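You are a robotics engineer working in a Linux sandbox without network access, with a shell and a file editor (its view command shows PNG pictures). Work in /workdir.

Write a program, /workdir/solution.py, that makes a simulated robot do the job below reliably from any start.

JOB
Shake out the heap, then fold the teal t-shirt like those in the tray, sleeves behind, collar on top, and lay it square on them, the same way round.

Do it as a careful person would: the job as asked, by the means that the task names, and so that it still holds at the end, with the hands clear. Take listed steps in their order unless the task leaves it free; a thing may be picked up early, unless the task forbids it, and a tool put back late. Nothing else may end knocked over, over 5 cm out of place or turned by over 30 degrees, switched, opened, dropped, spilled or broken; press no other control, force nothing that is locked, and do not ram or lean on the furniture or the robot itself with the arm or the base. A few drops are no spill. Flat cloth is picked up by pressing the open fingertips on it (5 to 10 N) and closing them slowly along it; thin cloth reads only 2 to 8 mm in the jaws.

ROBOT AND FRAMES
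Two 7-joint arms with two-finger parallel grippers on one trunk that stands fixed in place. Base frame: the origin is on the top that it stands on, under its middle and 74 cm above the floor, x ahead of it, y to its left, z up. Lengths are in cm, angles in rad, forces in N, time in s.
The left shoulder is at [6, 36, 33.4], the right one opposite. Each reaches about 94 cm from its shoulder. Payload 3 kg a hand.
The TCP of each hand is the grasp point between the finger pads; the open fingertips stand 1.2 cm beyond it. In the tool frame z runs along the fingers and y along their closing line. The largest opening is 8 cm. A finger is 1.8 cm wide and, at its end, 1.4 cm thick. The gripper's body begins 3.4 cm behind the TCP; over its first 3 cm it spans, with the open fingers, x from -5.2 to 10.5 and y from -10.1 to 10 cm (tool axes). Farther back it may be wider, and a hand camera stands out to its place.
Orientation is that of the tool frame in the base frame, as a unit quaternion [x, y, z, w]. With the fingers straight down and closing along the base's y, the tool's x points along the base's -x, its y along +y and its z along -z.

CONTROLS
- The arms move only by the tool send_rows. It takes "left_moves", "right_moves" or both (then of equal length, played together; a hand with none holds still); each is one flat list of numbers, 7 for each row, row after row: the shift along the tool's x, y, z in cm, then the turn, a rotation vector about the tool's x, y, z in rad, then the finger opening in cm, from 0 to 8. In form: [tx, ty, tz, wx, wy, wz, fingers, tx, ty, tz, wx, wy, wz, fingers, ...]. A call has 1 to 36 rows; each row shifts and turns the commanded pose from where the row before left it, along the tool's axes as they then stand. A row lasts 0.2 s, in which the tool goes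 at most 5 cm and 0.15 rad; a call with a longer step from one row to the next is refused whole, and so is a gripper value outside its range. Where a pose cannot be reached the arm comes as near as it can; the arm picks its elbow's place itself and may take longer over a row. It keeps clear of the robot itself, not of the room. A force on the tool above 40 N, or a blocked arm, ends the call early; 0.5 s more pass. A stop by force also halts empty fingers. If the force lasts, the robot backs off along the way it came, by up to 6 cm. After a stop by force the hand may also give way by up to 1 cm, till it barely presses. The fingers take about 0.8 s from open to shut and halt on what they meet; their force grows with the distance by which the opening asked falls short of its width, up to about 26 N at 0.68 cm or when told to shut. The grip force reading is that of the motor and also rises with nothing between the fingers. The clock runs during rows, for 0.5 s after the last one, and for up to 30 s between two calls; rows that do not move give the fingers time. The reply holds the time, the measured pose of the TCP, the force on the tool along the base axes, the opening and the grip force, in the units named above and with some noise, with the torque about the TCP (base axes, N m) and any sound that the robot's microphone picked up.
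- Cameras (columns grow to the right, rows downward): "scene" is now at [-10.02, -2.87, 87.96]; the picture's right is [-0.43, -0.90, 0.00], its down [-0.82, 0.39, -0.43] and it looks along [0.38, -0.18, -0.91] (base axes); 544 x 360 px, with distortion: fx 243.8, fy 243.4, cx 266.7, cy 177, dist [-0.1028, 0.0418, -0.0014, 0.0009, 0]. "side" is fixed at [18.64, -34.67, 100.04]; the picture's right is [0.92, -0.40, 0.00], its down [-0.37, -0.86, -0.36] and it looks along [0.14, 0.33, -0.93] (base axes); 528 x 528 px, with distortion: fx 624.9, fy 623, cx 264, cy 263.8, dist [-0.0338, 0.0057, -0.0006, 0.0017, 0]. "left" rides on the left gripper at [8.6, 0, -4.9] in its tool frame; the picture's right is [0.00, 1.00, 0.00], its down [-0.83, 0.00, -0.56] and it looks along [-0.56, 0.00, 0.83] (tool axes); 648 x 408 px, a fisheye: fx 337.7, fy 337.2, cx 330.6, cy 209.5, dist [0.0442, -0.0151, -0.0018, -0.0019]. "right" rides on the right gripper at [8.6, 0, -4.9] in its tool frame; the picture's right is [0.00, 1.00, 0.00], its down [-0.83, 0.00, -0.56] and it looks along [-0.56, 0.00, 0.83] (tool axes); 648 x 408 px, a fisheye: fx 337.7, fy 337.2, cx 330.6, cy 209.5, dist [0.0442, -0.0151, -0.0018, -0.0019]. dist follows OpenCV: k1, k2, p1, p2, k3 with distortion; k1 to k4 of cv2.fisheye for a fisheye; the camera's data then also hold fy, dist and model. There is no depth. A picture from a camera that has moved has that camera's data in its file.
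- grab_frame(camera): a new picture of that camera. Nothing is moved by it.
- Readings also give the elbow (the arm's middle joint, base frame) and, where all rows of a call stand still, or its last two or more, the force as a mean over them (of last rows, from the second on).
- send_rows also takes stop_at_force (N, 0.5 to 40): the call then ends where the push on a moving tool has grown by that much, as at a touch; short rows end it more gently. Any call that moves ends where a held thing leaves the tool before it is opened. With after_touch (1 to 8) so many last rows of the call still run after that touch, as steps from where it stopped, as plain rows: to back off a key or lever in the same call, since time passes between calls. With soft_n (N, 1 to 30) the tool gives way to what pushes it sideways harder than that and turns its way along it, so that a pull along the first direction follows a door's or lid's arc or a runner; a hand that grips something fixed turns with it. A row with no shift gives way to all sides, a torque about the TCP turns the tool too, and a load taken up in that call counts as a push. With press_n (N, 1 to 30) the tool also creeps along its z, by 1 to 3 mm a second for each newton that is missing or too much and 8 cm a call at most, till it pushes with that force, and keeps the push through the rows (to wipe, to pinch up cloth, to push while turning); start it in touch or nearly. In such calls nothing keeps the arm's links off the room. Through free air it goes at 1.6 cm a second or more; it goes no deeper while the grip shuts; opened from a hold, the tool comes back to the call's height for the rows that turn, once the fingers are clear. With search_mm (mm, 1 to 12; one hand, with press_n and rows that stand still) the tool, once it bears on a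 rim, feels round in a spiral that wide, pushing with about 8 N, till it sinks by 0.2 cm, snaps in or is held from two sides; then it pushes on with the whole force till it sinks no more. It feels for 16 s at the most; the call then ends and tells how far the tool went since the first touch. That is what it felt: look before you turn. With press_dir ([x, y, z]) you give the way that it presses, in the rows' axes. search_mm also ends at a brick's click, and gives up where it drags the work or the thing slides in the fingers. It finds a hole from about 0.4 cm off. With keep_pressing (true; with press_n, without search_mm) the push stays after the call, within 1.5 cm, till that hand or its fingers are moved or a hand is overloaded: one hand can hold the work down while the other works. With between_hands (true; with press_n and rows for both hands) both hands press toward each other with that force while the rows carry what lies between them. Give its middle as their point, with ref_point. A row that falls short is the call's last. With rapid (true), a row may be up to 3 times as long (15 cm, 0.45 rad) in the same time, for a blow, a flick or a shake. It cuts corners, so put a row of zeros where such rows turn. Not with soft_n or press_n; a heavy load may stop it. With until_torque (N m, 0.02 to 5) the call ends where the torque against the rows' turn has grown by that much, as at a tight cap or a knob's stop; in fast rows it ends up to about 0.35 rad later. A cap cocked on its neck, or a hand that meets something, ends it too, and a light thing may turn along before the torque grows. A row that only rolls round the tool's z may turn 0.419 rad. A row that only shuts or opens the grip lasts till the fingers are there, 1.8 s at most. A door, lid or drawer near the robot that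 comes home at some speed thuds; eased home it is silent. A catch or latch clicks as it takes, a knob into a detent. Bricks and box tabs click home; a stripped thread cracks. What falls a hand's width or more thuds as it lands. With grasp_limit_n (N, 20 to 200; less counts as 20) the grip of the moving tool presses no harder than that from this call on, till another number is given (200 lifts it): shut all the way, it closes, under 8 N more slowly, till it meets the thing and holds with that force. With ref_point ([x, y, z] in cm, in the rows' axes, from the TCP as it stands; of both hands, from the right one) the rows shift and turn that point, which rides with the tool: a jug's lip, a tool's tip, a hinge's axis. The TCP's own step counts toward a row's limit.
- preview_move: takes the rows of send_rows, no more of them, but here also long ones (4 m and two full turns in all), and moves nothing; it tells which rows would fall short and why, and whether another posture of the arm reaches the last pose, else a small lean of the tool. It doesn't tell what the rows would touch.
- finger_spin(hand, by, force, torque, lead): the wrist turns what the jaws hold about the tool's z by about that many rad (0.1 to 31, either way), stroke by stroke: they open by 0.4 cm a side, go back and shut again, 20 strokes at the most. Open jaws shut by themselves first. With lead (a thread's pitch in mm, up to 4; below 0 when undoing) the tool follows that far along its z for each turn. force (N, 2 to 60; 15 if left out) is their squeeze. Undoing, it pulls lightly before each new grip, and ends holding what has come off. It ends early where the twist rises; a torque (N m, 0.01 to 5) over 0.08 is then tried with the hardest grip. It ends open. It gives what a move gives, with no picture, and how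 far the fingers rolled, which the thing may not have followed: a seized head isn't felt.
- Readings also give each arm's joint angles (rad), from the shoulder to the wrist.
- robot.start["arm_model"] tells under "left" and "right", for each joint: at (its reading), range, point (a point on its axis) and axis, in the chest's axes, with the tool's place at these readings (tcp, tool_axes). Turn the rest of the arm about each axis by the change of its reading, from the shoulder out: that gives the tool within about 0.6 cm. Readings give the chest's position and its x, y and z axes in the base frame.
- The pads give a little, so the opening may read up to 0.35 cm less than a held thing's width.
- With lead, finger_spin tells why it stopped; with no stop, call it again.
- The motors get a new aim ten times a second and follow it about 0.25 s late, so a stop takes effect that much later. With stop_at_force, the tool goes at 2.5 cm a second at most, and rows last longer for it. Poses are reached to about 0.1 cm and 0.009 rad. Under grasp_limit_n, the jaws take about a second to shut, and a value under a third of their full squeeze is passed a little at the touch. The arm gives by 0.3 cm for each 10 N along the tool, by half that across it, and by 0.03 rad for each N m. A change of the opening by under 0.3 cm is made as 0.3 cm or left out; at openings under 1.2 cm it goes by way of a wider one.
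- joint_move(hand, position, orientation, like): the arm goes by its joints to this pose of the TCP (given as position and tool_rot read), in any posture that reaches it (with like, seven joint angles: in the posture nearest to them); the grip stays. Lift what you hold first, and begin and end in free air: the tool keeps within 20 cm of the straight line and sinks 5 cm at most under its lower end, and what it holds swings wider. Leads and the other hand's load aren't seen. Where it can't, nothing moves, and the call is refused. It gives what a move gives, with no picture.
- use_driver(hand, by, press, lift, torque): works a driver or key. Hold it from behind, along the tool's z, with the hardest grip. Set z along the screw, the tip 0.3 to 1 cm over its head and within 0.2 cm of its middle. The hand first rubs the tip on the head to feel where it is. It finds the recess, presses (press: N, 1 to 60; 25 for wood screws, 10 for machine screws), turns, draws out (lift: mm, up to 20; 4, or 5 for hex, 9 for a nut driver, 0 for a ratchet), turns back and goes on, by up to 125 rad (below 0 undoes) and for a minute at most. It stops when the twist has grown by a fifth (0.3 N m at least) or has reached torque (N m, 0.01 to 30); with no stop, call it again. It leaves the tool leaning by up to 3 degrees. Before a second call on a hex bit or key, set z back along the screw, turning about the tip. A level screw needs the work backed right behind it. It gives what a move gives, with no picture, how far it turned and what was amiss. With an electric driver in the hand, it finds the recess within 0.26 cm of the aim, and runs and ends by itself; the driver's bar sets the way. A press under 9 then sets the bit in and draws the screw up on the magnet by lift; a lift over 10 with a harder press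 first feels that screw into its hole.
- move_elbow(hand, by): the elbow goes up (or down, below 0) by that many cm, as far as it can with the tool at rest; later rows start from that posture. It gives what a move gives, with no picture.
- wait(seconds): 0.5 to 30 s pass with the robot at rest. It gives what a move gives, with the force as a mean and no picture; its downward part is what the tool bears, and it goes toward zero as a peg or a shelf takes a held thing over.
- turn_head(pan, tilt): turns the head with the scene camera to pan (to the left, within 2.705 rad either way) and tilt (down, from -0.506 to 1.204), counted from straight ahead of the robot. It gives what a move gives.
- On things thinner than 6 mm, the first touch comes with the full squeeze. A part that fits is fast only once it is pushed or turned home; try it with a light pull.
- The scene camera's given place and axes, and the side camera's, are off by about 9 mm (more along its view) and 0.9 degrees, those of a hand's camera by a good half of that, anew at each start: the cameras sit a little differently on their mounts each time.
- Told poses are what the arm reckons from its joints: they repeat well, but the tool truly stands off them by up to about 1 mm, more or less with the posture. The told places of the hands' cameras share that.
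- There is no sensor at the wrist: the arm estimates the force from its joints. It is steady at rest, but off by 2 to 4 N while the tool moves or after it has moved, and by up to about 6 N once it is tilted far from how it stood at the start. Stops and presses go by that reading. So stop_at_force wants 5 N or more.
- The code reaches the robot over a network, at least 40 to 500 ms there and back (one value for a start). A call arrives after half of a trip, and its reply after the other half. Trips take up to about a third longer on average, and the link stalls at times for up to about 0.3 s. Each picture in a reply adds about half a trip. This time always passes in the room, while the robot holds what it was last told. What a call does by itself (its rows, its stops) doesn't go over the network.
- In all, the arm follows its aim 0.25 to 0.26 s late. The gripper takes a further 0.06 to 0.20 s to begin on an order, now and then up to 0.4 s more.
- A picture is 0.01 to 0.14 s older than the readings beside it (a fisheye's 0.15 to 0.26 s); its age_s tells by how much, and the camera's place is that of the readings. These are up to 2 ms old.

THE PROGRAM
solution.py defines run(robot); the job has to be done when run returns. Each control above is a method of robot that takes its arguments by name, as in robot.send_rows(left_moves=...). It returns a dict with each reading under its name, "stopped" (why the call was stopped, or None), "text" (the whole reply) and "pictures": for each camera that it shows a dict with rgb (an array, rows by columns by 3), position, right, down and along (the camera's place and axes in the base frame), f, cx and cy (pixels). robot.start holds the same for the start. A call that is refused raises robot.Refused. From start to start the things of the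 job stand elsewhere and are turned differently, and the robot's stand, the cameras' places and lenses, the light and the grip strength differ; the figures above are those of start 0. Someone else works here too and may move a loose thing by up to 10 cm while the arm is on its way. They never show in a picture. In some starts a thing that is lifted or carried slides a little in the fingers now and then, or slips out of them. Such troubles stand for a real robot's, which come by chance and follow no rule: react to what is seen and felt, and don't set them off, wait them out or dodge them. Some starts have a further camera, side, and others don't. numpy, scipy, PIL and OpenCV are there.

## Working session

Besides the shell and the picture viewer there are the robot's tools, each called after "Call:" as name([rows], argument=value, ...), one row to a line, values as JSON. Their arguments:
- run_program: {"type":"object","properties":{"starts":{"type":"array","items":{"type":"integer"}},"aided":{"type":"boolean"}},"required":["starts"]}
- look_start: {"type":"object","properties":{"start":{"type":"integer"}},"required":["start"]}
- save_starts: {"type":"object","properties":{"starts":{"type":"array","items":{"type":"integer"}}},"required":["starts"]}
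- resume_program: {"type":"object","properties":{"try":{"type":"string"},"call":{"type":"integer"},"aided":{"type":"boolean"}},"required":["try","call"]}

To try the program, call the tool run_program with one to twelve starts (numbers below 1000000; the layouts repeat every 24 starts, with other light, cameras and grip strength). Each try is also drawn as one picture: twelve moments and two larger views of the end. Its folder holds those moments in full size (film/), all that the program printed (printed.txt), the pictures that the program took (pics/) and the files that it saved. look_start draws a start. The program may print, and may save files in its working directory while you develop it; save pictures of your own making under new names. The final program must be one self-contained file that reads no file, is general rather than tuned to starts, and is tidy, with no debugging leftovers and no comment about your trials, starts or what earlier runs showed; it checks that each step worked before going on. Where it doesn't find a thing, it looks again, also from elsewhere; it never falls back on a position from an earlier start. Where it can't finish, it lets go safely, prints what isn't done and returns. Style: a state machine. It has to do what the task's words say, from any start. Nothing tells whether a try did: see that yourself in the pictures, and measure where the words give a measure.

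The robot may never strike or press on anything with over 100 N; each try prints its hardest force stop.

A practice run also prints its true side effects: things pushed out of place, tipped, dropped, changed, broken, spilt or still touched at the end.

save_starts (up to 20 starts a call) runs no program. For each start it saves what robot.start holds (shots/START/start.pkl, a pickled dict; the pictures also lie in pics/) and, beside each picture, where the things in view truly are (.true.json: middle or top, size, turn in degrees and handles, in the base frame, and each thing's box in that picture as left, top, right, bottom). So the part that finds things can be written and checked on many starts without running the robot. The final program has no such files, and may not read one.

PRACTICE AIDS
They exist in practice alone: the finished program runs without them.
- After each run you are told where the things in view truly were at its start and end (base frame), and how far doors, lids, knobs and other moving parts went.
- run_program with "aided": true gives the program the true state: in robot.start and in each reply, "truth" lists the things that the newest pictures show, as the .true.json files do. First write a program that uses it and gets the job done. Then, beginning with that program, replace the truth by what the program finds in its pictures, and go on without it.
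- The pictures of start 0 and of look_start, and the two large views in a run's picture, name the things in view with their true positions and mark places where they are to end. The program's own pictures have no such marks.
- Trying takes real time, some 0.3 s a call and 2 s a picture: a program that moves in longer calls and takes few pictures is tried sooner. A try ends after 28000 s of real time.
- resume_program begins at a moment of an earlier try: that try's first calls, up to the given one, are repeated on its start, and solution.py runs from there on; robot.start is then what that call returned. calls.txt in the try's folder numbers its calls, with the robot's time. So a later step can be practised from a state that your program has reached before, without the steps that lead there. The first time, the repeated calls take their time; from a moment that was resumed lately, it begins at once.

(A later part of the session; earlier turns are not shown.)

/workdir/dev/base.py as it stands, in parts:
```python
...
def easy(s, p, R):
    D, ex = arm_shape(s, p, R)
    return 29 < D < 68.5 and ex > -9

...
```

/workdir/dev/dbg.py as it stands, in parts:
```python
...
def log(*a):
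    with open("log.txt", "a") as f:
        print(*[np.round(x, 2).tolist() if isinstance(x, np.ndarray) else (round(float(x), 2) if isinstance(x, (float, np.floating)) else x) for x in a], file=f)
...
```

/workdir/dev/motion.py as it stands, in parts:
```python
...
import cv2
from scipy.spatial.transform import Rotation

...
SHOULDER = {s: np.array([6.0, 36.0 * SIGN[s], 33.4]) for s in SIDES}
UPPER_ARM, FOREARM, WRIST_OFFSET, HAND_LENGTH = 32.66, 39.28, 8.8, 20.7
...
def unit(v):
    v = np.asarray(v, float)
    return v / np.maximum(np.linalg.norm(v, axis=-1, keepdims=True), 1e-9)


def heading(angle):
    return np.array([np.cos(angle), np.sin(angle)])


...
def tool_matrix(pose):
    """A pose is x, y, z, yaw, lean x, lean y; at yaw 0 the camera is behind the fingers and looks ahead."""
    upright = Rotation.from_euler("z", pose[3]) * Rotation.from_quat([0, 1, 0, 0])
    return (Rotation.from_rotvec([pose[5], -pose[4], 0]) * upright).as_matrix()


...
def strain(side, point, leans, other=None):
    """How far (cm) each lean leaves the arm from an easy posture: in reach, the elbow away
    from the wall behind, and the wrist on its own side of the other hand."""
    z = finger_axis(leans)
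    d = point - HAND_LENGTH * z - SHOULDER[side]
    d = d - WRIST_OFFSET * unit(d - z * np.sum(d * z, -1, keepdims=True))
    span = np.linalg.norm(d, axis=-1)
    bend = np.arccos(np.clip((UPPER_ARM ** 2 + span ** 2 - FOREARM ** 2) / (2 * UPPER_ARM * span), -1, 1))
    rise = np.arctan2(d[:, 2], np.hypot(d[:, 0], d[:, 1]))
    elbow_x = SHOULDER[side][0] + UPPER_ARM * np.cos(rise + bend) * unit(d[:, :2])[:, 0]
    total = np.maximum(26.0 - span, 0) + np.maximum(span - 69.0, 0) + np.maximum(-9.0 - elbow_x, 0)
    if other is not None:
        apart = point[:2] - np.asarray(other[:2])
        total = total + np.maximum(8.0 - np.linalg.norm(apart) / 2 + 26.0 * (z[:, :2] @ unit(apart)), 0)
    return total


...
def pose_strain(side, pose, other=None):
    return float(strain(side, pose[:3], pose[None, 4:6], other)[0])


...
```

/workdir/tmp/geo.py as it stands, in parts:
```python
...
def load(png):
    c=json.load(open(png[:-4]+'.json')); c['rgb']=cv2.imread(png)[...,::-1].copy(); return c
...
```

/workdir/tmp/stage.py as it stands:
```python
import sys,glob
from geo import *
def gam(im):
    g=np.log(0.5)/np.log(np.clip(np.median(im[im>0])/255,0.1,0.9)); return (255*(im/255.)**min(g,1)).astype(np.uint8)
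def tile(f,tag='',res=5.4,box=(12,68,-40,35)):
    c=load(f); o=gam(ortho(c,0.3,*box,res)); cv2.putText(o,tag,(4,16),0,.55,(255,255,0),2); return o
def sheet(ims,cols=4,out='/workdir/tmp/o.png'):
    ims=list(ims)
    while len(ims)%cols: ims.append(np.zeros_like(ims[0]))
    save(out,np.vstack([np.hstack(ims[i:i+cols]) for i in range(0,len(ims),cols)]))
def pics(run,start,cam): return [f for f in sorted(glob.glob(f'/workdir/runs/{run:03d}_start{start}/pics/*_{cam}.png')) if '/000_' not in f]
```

View /workdir/tmp/o.png

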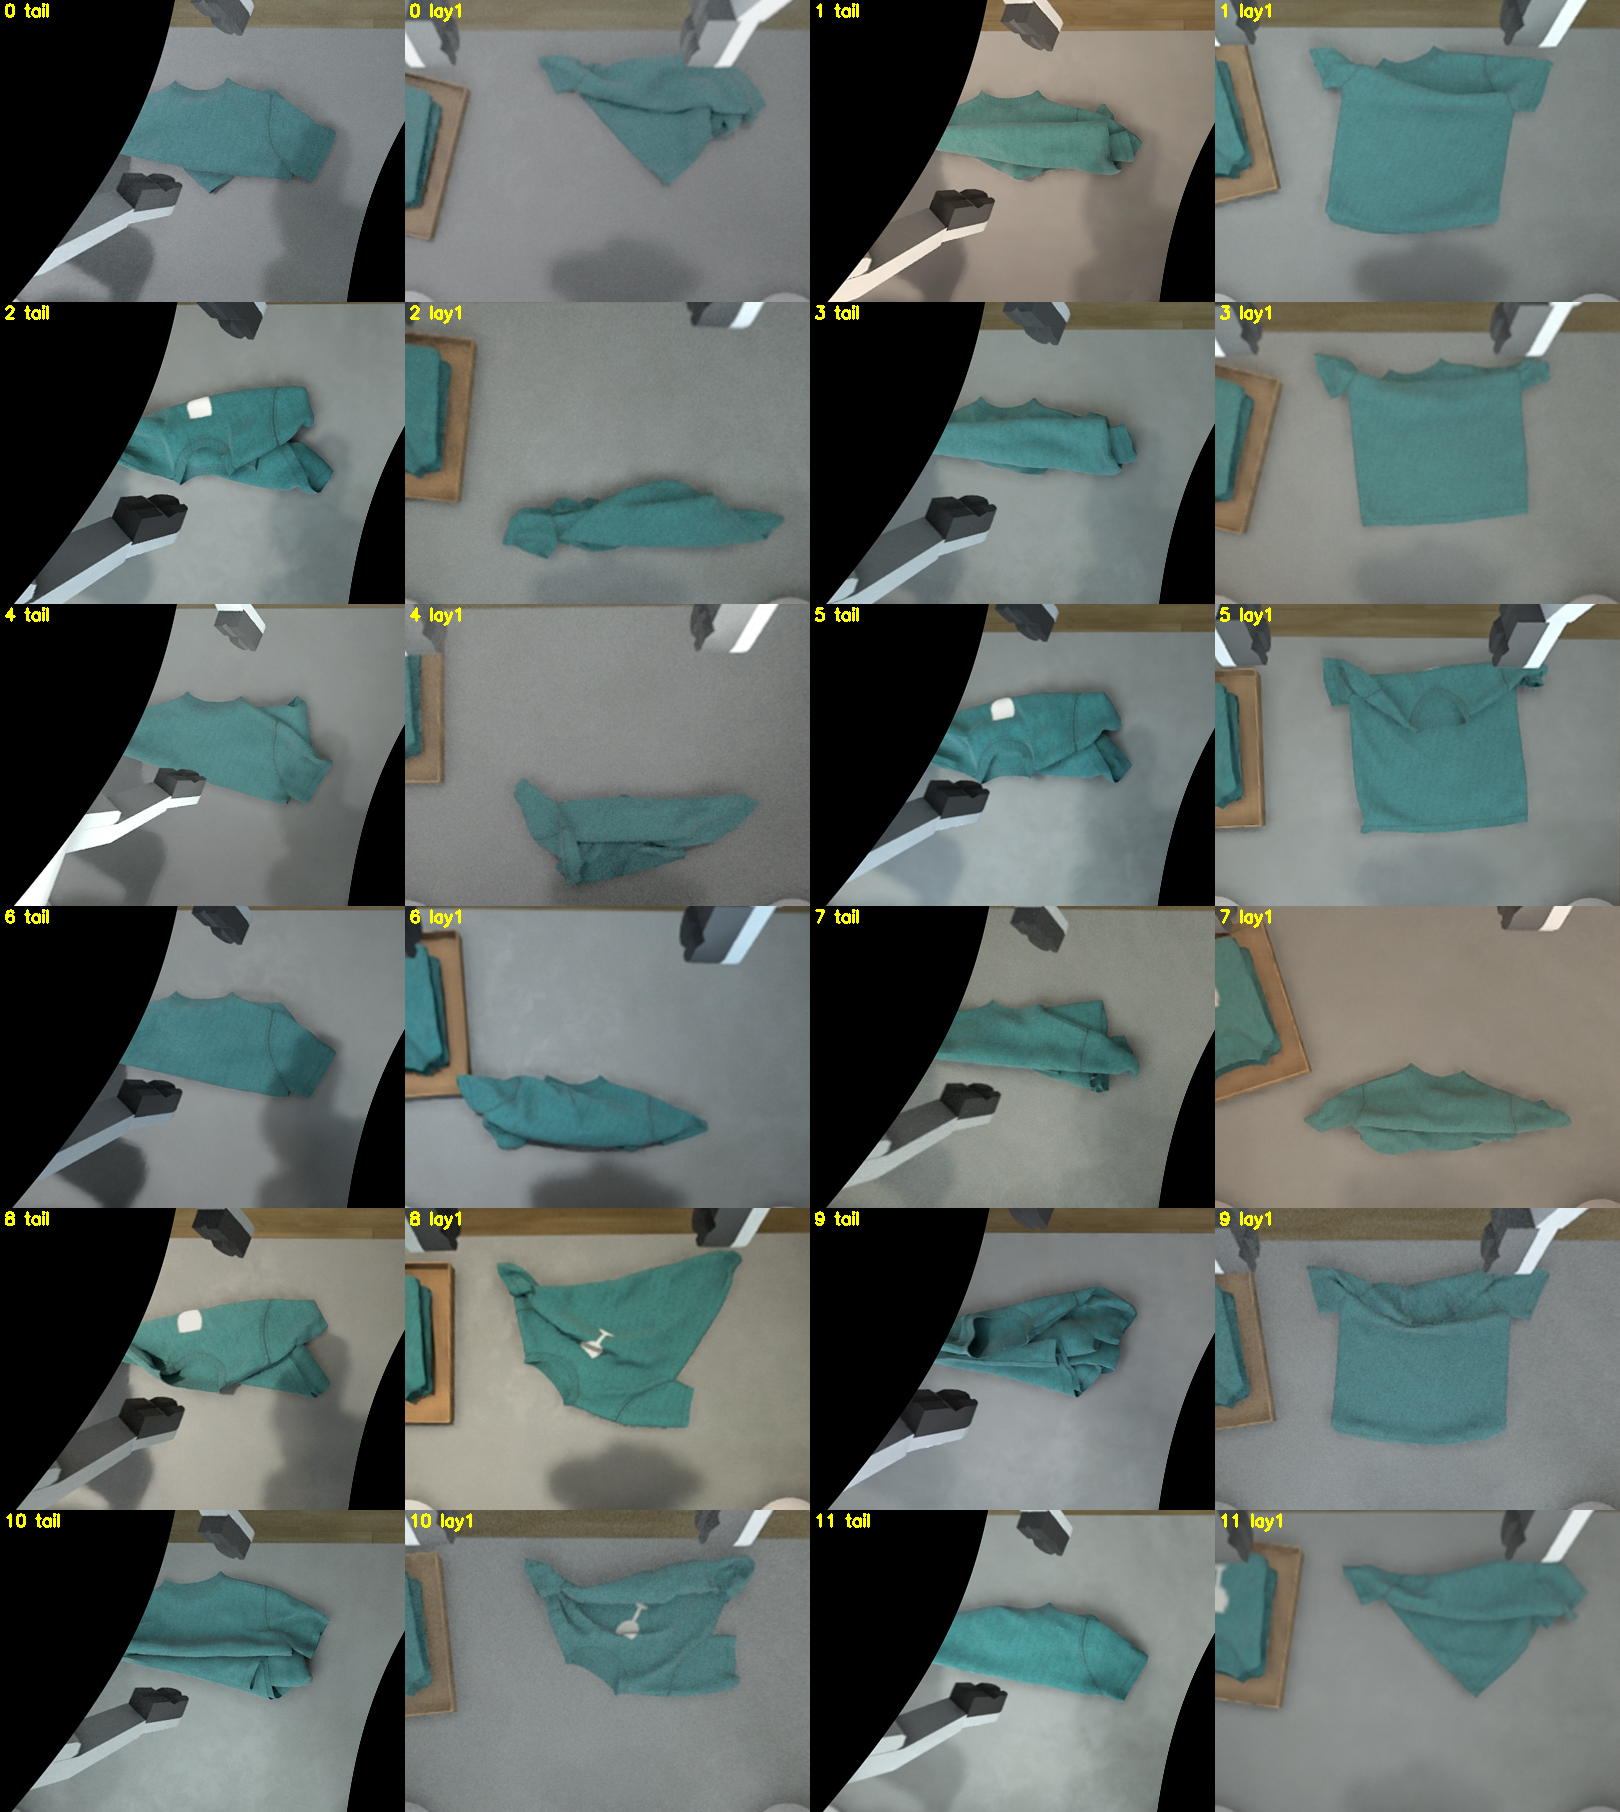

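```bash
cd /workdir/tmp; python3 -c "
from stage import *
import pickle,re,ast
for i in range(40):
  s=pickle.load(open(f'../shots/{i}/start.pkl','rb')); print(i,s['right_elbow'][0],s['left_elbow'][0],end=' | ')
print()
for s in range(12):
  l=open(f'../runs/009_start{s}/log.txt').read().split('\n')[1]
  print(s,[(t['centre'],t.get('yaw')) for t in ast.literal_eval(l) if t['name']!='teal t-shirt'])
ims=[]
for s in (3,5,9,1):
  ims+= [tile(pics(9,s,'left')[k],f'{s} lay{k-1}',7.2) for k in (2,3,4)]
sheet(ims,3)
"; grep -v TRUTH ../runs/009_start7/log.txt | sed 's/F=\[[^]]*\]//g' | cut -c1-250 | tail -12
```

```text
0 -6.31 20.79 | 1 -1.68 19.49 | 2 -10.4 13.1 | 3 -3.9 19.23 | 4 -0.02 20.69 | 5 -1.79 17.0 | 6 -18.8 13.81 | 7 -2.02 22.4 | 8 -0.3 20.2 | 9 -0.49 16.1 | 10 3.3 26.82 | 11 -4.0 18.32 | 12 -7.28 20.2 | 13 -4.73 18.6 | 14 -10.1 29.21 | 15 1.19 24.01 | 16 1.9 26.3 | 17 -5.3 19.92 | 18 -3.21 16.8 | 19 -4.18 14.22 | 20 1.8 16.19 | 21 -8.59 20.31 | 22 -0.99 23.09 | 23 0.5 15.9 | 24 1.88 16.5 | 25 5.7 14.52 | 26 -10.3 21.31 | 27 1.19 19.29 | 28 -4.0 19.6 | 29 -1.33 19.52 | 30 4.51 27.59 | 31 -10.41 18.79 | 32 -15.42 27.4 | 33 -10.6 24.19 | 34 -1.8 20.68 | 35 -14.49 20.41 | 36 -3.5 12.72 | 37 -4.11 23.81 | 38 -2.12 21.9 | 39 -6.9 18.88 | 
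0 [([40.9, 39.8, 3.5], 77.0), ([39.9, 39.9, 1.4], 75.0), ([40.3, 39.4, 1.2], 76.0)]
1 [([44.3, 39.1, 3.5], 104.0), ([43.3, 37.8, 1.4], 102.0), ([43.9, 38.5, 1.2], 103.0)]
2 [([47.0, 35.5, 3.5], 85.0), ([46.0, 35.7, 1.4], 82.0), ([46.4, 35.1, 1.2], 84.0)]
3 [([42.4, 38.6, 3.5], 77.0), ([41.5, 38.7, 1.4], 75.0), ([41.8, 38.3, 1.2], 76.0)]
4 [([50.2, 41.4, 3.5], 91.0), ([49.2, 41.0, 1.4], 88.0), ([49.7, 40.9, 1.2], 90.0)]
5 [([41.0, 39.7, 3.5], 94.0), ([39.8, 39.1, 1.4], 91.0), ([40.5, 39.2, 1.2], 92.0)]
6 [([47.6, 35.8, 3.5], 96.0), ([46.5, 35.0, 1.4], 93.0), ([47.2, 35.3, 1.2], 95.0)]
7 [([47.2, 33.8, 3.5], 109.0), ([46.3, 32.8, 1.4], 106.0), ([46.8, 33.2, 1.2], 107.0)]
8 [([42.9, 39.7, 3.5], 91.0), ([41.9, 39.4, 1.4], 88.0), ([42.4, 39.3, 1.2], 89.0)]
9 [([41.3, 39.0, 3.5], 100.0), ([40.2, 37.8, 1.4], 98.0), ([40.8, 38.5, 1.2], 99.0)]
10 [([43.6, 40.3, 3.5], 97.0), ([42.4, 39.4, 1.4], 95.0), ([43.1, 39.8, 1.2], 96.0)]
11 [([48.0, 33.7, 3.5], 83.0), ([47.0, 34.1, 1.4], 80.0), ([47.4, 33.3, 1.2], 82.0)]
half 22.18
[spread] t=43.1 real=381 L [43.89, 16.19, 46.01, -1.57, 0.0, -0.0] gap=0.38  el=[-0.18, 35.4, 65.51] R [44.08, -26.15, 45.97, 1.57, -0.01, 0.0] gap=0.29  el=[-3.39, -32.3, 64.5]
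SHORT stopped in row 7 (right hand): the arm was blocked (upper arm on something outside); the commanded pose is now the measured one []
[pinched] t=59.3 real=483 L [28.81, 9.01, 1.6, -1.51, 0.0, -0.0] gap=0.81  el=[22.22, 26.3, 60.0] R [30.51, -17.95, 2.45, 1.63, 0.01, -0.2] gap=0.74  el=[23.0, -34.01, 61.2]
[hem] t=66.0 real=555 L [50.15, 9.23, 51.96, -1.57, -0.0, 0.0] gap=0.76  el=[8.4, 31.71, 65.69] R [49.94, -19.42, 51.99, 1.57, -0.0, 0.0] gap=0.32  el=[4.41, -32.48, 65.8]
[laid] t=70.8 real=605 L [23.01, 9.31, 3.02, -1.57, 0.0, 0.1] gap=0.77  el=[18.69, 26.51, 62.01] R [23.09, -19.24, 2.96, 1.58, -0.4, -0.25] gap=0.32  el=[19.62, -30.7, 62.6]
SHORT stopped in row 13 (left hand): the arm was blocked (arm near the other arm); the commanded pose is now the measured one ['left hand out of reach, approached as far as the arm can: row 13 (row 13: the arm would meet the other arm; short by 1.1 c
[pinched] t=86.4 real=651 L [37.15, -6.04, 24.37, 1.34, -0.18, 0.0] gap=0.0  el=[10.0, 24.81, 63.81] R [30.67, -19.76, 16.48, -0.16, 0.0, -0.01] gap=0.0  el=[-8.21, -27.1, 61.4]
[shoulders] t=95.3 real=660 L [43.95, 7.91, 52.03, -1.58, 0.0, -0.0] gap=0.0  el=[-0.47, 21.69, 62.0] R [44.01, -18.0, 52.01, 1.57, 0.0, 0.0] gap=0.0  el=[-0.8, -33.8, 65.31]
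SHORT stopped in row 7 (left hand): the arm was blocked (forearm on something outside); the commanded pose is now the measured one []
[laid] t=97.8 real=664 L [24.98, 7.98, 43.15, -1.57, -0.0, -0.01] gap=0.0  el=[-17.6, 17.02, 45.59] R [24.56, -17.97, 43.11, 1.57, 0.0, -0.04] gap=0.0  el=[-17.79, -37.99, 55.7]
[end] t=104.2 real=674 L [34.96, 5.01, 45.05, 0.0, -0.4, 0.0] gap=7.99  el=[-0.0, 8.69, 50.31] R [43.99, -47.94, 28.06, 0.6, 0.0, 0.0] gap=7.99  el=[1.91, -34.3, 65.79]
```

View /workdir/tmp/o.png

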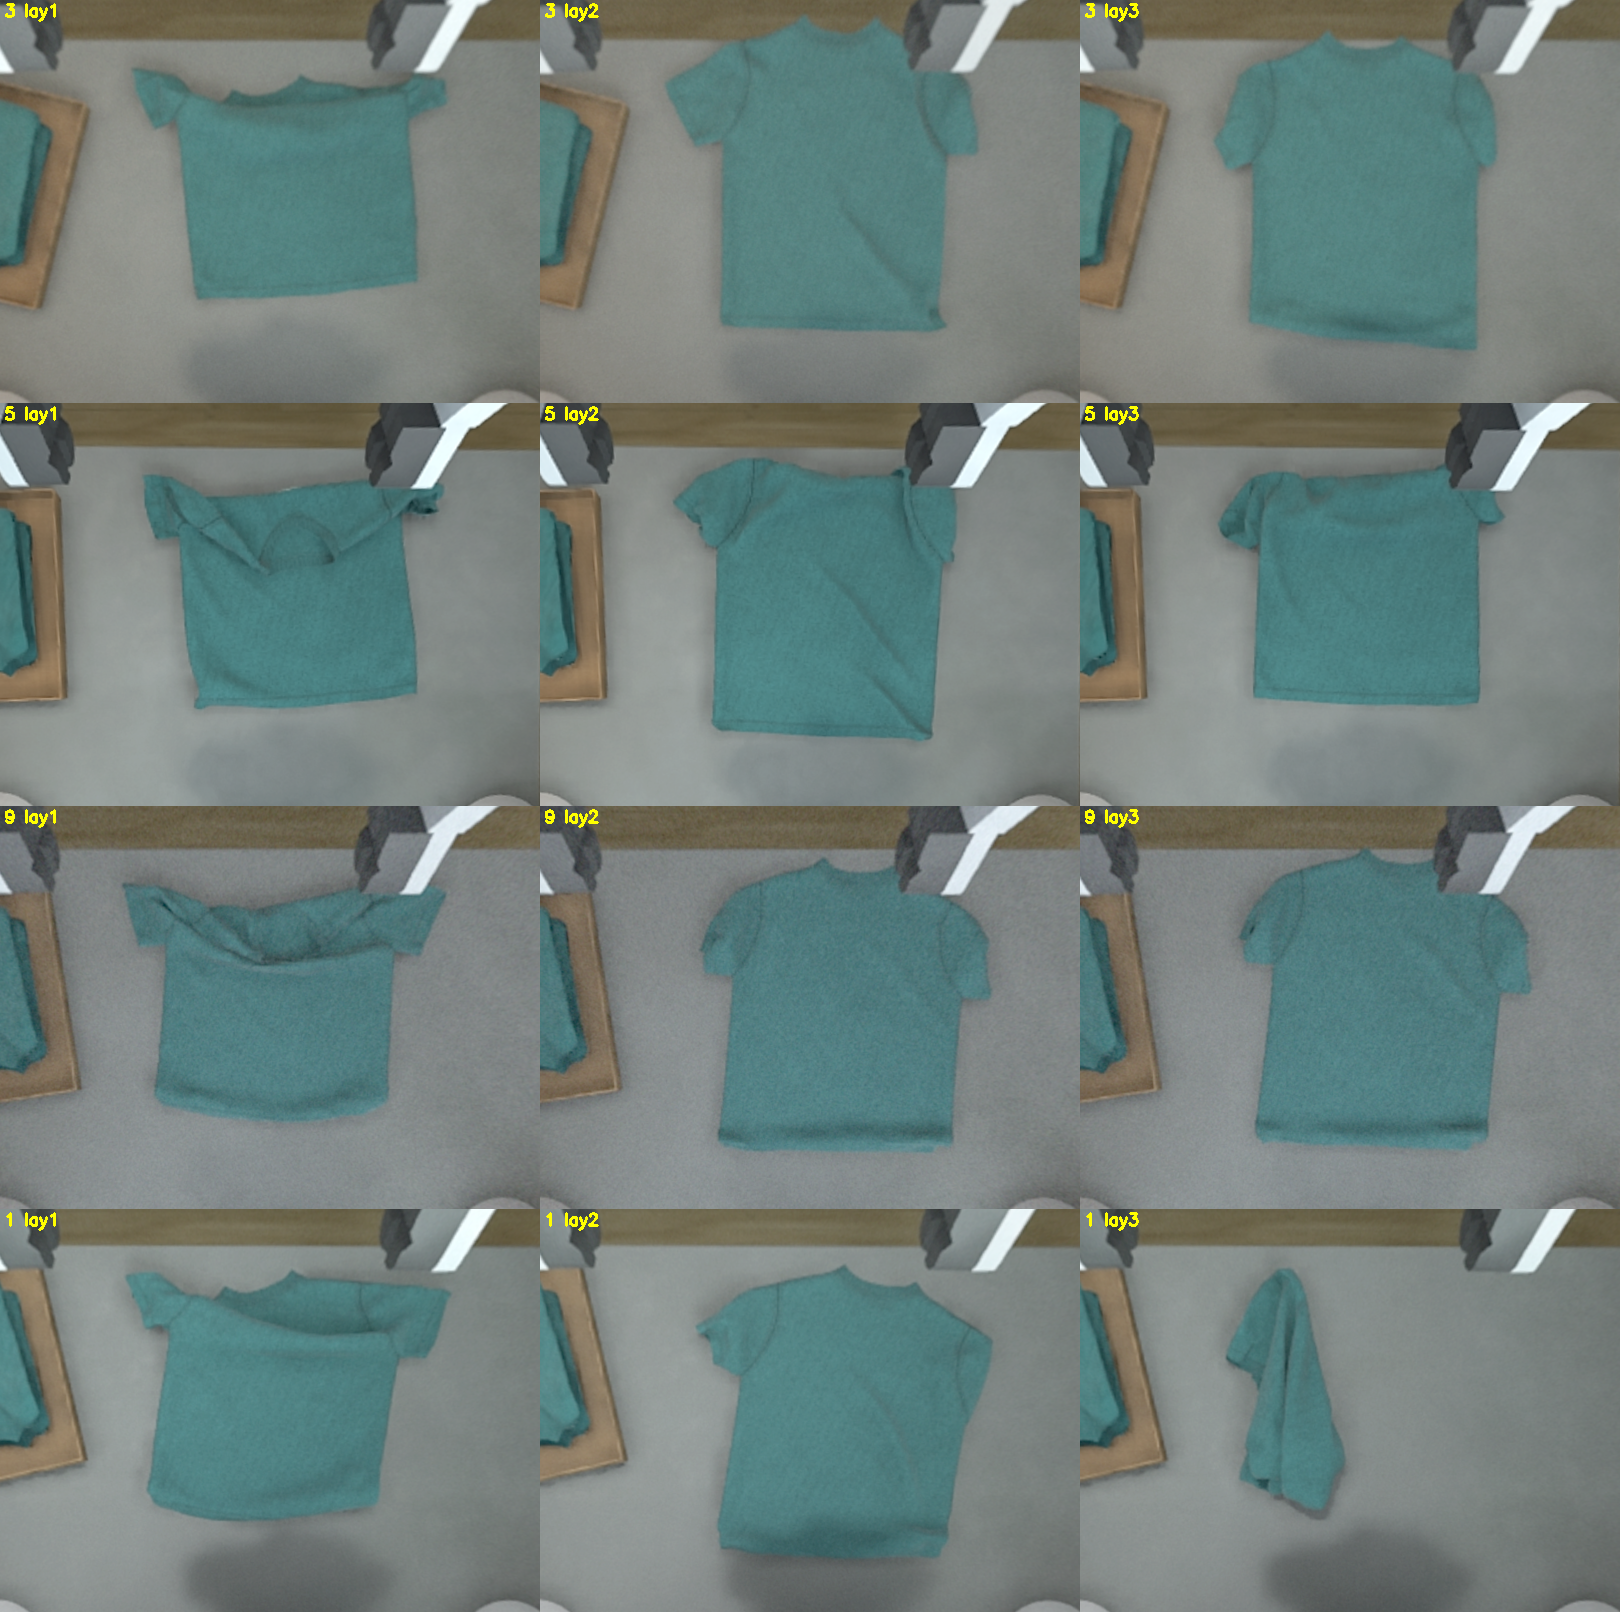

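```bash
cd /workdir; python3 - <<'E'
s=open('dev/motion.py').read()
s=s.replace('''    elbow_x = SHOULDER[side][0] + UPPER_ARM * np.cos(rise + bend) * unit(d[:, :2])[:, 0]
    total = np.maximum(26.0 - span, 0) + np.maximum(span - 69.0, 0) + np.maximum(-9.0 - elbow_x, 0)
''','''    elbow_back = -UPPER_ARM * np.cos(rise + bend)
    total = np.maximum(26.0 - span, 0) + np.maximum(span - 69.0, 0) + np.maximum(elbow_back - 14.0, 0)
''')
s=s.replace("from scipy.spatial.transform import Rotation","from scipy import ndimage\nfrom scipy.optimize import least_squares\nfrom scipy.spatial.transform import Rotation")
open('dev/motion.py','w').write(s)
E
cat > dev/vision.py <<'E'


# ---------------------------------------------------------------- seeing

CAMERA_AT = np.array([8.6, 0.0, -4.9])
CLEAR_ROWS = 0.70            # share of a hand picture that lies above the fingers
CLEAR_MIDDLE = 0.435         # angle between the fingers and the middle of that share
MAP_LOW, MAP_HIGH, MAP_SCALE = np.array([4.0, -56.0]), np.array([78.0, 72.0]), 5.0


def project(picture, points, mount=np.zeros(6)):
    """Pixels of base-frame points in a hand picture; mount is the camera's shift and turn on its bracket."""
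    axes = np.array([picture["right"], picture["down"], picture["along"]])
    d = ((points - np.asarray(picture["position"])) @ axes.T - mount[:3]) @ Rotation.from_rotvec(mount[3:]).as_matrix()
    radius = np.maximum(np.hypot(d[..., 0], d[..., 1]), 1e-9)
    angle = np.arctan2(radius, d[..., 2])
    scale = angle * np.polyval([*picture["dist"][::-1], 1.0], np.minimum(angle, 1.3) ** 2) / radius
    return np.stack([picture["cx"] + picture["f"] * d[..., 0] * scale,
                     picture["cy"] + picture["fy"] * d[..., 1] * scale], -1)


def to_map(points):
    return (np.asarray(points) - MAP_LOW) * MAP_SCALE


def from_map(cells):
    return np.asarray(cells) / MAP_SCALE + MAP_LOW


def local_frame(origin, angle):
    """Functions between base points and (to the left, ahead) coordinates of a pose on the table."""
    axes = np.array([heading(angle + np.pi / 2), heading(angle)])
    return lambda uv: np.asarray(uv) @ axes + origin, lambda xy: (np.asarray(xy) - origin) @ axes.T


def dense(corners, spacing=0.5):
    """Evenly spaced points along a chain of corners."""
    corners = np.asarray(corners, float)
    run = np.concatenate([[0], np.cumsum(np.linalg.norm(np.diff(corners, axis=0), axis=1))])
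    at = np.arange(0, run[-1], spacing)
    return np.column_stack([np.interp(at, run, c) for c in corners.T])


class Patch:
    """One teal region of a top view."""

    def __init__(self, teal, white, unseen):
        self.mask = ndimage.binary_fill_holes(teal)
        self.points = from_map(np.argwhere(self.mask))
        self.area = len(self.points) / MAP_SCALE ** 2
        self.middle = self.points.mean(0)
        self.cut = bool((ndimage.binary_dilation(self.mask, iterations=2) & unseen).any())
        self.motif = from_map(np.argwhere(self.mask & ~teal & white))
        self.motif_area = len(self.motif) / MAP_SCALE ** 2
        cells = self.mask.astype(np.uint8)
        self.depths = (cv2.distanceTransform(cells, cv2.DIST_L2, 5)
                       - cv2.distanceTransform(1 - cells, cv2.DIST_L2, 5)) / MAP_SCALE
        ring = max(cv2.findContours(cells, cv2.RETR_EXTERNAL, cv2.CHAIN_APPROX_NONE)[0], key=len)[:, 0, ::-1]
        ring = ndimage.gaussian_filter1d(from_map(ring), 1.2, axis=0, mode="wrap")
        self.outline = dense(np.vstack([ring, ring[:1]]), 0.25)

    def depth(self, points):
        """How far inside the outline the points lie; below zero outside."""
        return ndimage.map_coordinates(self.depths, to_map(np.atleast_2d(points)).T, order=1, mode="nearest")

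    def corners(self):
        """Corners that stick out, as (point, direction inward, sharpness in rad), the sharpest first."""
        ring = self.outline
        sharp = np.zeros(len(ring))
        for n in (6, 14):
            back, ahead = unit(np.roll(ring, n, 0) - ring), unit(np.roll(ring, -n, 0) - ring)
            bulges = self.depth((np.roll(ring, n, 0) + np.roll(ring, -n, 0)) / 2) > 0
            sharp += np.where(bulges, np.pi - np.arccos(np.clip(np.sum(back * ahead, 1), -1, 1)), 0) / 2
        peaks = np.flatnonzero((sharp == ndimage.maximum_filter1d(sharp, 21, mode="wrap")) & (sharp > 0.6))
        return [(ring[i], unit(back[i] + ahead[i]), sharp[i]) for i in peaks[np.argsort(-sharp[peaks])]]

    def fit(self, shape, origin, angle):
        """Lays a chain of points on the outline, from a first guess: origin, angle and the mean misfit."""
        def misfit(p):
            return self.depth(local_frame(p[:2], p[2])[0](shape))
        p = least_squares(misfit, [*origin, angle], loss="soft_l1", f_scale=0.5, x_scale=[1, 1, 0.05], max_nfev=15).x
        return p[:2], p[2], float(np.abs(misfit(p)).mean())


class TopView:
    """A hand picture redrawn as seen from straight above a level plane."""

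    def __init__(self, picture, height, mount):
        self.picture, self.height = picture, height
        size = ((MAP_HIGH - MAP_LOW) * MAP_SCALE).astype(int)
        ground = from_map(np.moveaxis(np.indices(size), 0, -1))
        pixels = project(picture, np.dstack([ground, np.full(size, height)]), mount).astype(np.float32)
        rows, columns = picture["rgb"].shape[:2]
        unseen = (pixels < 1).any(-1) | (pixels[..., 0] > columns - 2) | (pixels[..., 1] > CLEAR_ROWS * rows)
        rgb = cv2.remap(picture["rgb"], pixels[..., 0], pixels[..., 1], cv2.INTER_LINEAR).astype(np.float32)
        rgb = cv2.GaussianBlur(rgb, (0, 0), 0.9) + 1.0
        seen = rgb[~unseen][::7]
        spread = np.ptp(seen, axis=1) / seen.mean(1)
        grey = np.median(seen[spread <= max(0.25, np.quantile(spread, 0.2))], axis=0)
        self.rgb = rgb = rgb / grey
        tint = ((rgb[..., 1] + rgb[..., 2]) / 2 - rgb[..., 0]) / rgb.sum(-1)
        teal = ndimage.binary_opening((tint > 0.075) & (rgb[..., 1] > 1.15 * rgb[..., 0]) & ~unseen, iterations=2)
        white = rgb[..., 0] > 1.5 * np.median(rgb[teal, 0]) if teal.any() else teal
        self.brown = ndimage.binary_opening((tint < -0.05) & ~unseen, iterations=1)
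        self.unseen = unseen
        labels, count = ndimage.label(teal)
        areas = ndimage.sum_labels(teal, labels, np.arange(1, count + 1)) / MAP_SCALE ** 2
        self.patches = [Patch(labels == i + 1, white, unseen) for i in np.argsort(-areas)[:4] if areas[i] > 40]


def viewing_pose(side, target, height, yaw=0.0, other=None):
    """A pose whose camera, at this height, has the target in the middle, as nearly from above as is easy."""
    poses = []
    for slant in np.arange(0, 0.7, 0.04):
        pose = np.array([0, 0, 0, yaw, *(heading(yaw) * (slant - CLEAR_MIDDLE))])
        camera = [*(np.asarray(target[:2]) - heading(yaw) * height * np.tan(slant)), height]
        pose[:3] = camera - tool_matrix(pose) @ CAMERA_AT
        poses.append(pose)
    return min(poses, key=lambda p: round(pose_strain(side, p, other), 1))


# ---------------------------------------------------------------- the shirt's shape

# Half the outline of the flat shirt: to the side of its middle line, and up from the hem.
HEM_CORNER, ARMPIT, CUFF_LOW, CUFF_HIGH = (15.5, 0.0), (15.6, 25.3), (19.5, 25.0), (23.8, 33.5)
SHOULDER_END, NECK_PEAK, NECK_DIP = (13.0, 39.5), (5.1, 43.0), (0.0, 40.8)


def both_sides(half):
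    points = dense(half, 1.0)
    return np.vstack([points, points * [-1, 1]])


HEM_SHAPE = both_sides([(0.5, 0), HEM_CORNER, (HEM_CORNER[0], 18.0)])
NECK_SHAPE = both_sides([(11.0, 40.4), NECK_PEAK, (3.0, 41.3), NECK_DIP])


def find_hem(patch):
    """The best place for the hem and the sides above it: the hem's middle, the way to the collar, the misfit."""
    guesses = []
    for angle in np.arange(0, 2 * np.pi, 0.1):
        to_base, to_local = local_frame(patch.middle, angle)
        u, v = to_local(patch.outline).T
        band = u[(v > v.min() + 4) & (v < v.min() + 16)]
        if len(band):
            origin = to_base([(band.min() + band.max()) / 2, v.min() + 0.5])
            guesses.append((np.abs(patch.depth(local_frame(origin, angle)[0](HEM_SHAPE))).mean(), angle, origin))
    guesses.sort(key=lambda g: g[0])
    return min((patch.fit(HEM_SHAPE, origin, angle) for _, angle, origin in guesses[:4]), key=lambda f: f[2])
E
cat >> tmp/stage.py <<'E'
def lib(*names):
    G={}
    exec('\n'.join(open(f'/workdir/dev/{n}.py').read() for n in names),G); return G
class Draw:
    def __init__(s,view,box=(8,72,-42,40),k=1.0):
        s.k=k; s.box=box; r=np.clip(view.rgb*130,0,255).astype(np.uint8); r[view.unseen]//=2
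        a=[int((box[0]-4)*5),int((box[1]-4)*5),int((box[2]+56)*5),int((box[3]+56)*5)]
        s.im=cv2.resize(np.ascontiguousarray(r[a[0]:a[1],a[2]:a[3]][::-1,::-1]),None,fx=k,fy=k,interpolation=cv2.INTER_CUBIC)
    def px(s,p): return (int(round(((s.box[3]-p[1])*5-.5)*s.k-.5)),int(round(((s.box[1]-p[0])*5-.5)*s.k-.5)))
    def dots(s,P,c,r=1):
        for p in np.atleast_2d(P): cv2.circle(s.im,s.px(p),r,c,-1 if r<3 else 1)
    def text(s,t,row=0): cv2.putText(s.im,t,(3,14+15*row),0,.45,(255,255,0),1,cv2.LINE_AA)
E
cd tmp; cat > t1.py <<'E'
from stage import *
import time
G=lib('motion','vision'); globals().update({k:v for k,v in G.items() if k not in('project','time')})
ims=[]
for s,k in [(0,1),(4,1),(6,1),(9,1)]+[(s,2) for s in (0,1,3,5,8,9,10,7)]+[(s,3) for s in (1,3,5,9,8,10,4,2)]:
    t0=time.time()
    v=TopView(load(pics(9,s,'left')[k]),0.3,np.zeros(6)); d=Draw(v)
    p=min(v.patches,key=lambda p:p.middle[1])
    t1=time.time(); o,a,m=find_hem(p); t2=time.time()
    d.dots(p.outline[::3],(255,255,255),0)
    f=local_frame(o,a)[0]
    d.dots(f(HEM_SHAPE),(255,0,0)); d.dots(f(NECK_SHAPE),(255,0,255))
    for c,n,sh in p.corners(): d.dots(c,(255,255,0),3); cv2.putText(d.im,f'{sh:.1f}',d.px(c-3*n),0,.35,(255,255,0))
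    d.text(f'{s}/{k} A={p.area:.0f} hem={m:.2f} neck={np.abs(p.depth(f(NECK_SHAPE))).mean():.2f} pr={p.motif_area:.0f} cut={p.cut}')
    ims.append(d.im)
print(t1-t0,t2-t1)
sheet(ims,4)
E
python3 t1.py
```

```text
0.0634145736694336 0.015004873275756836
```

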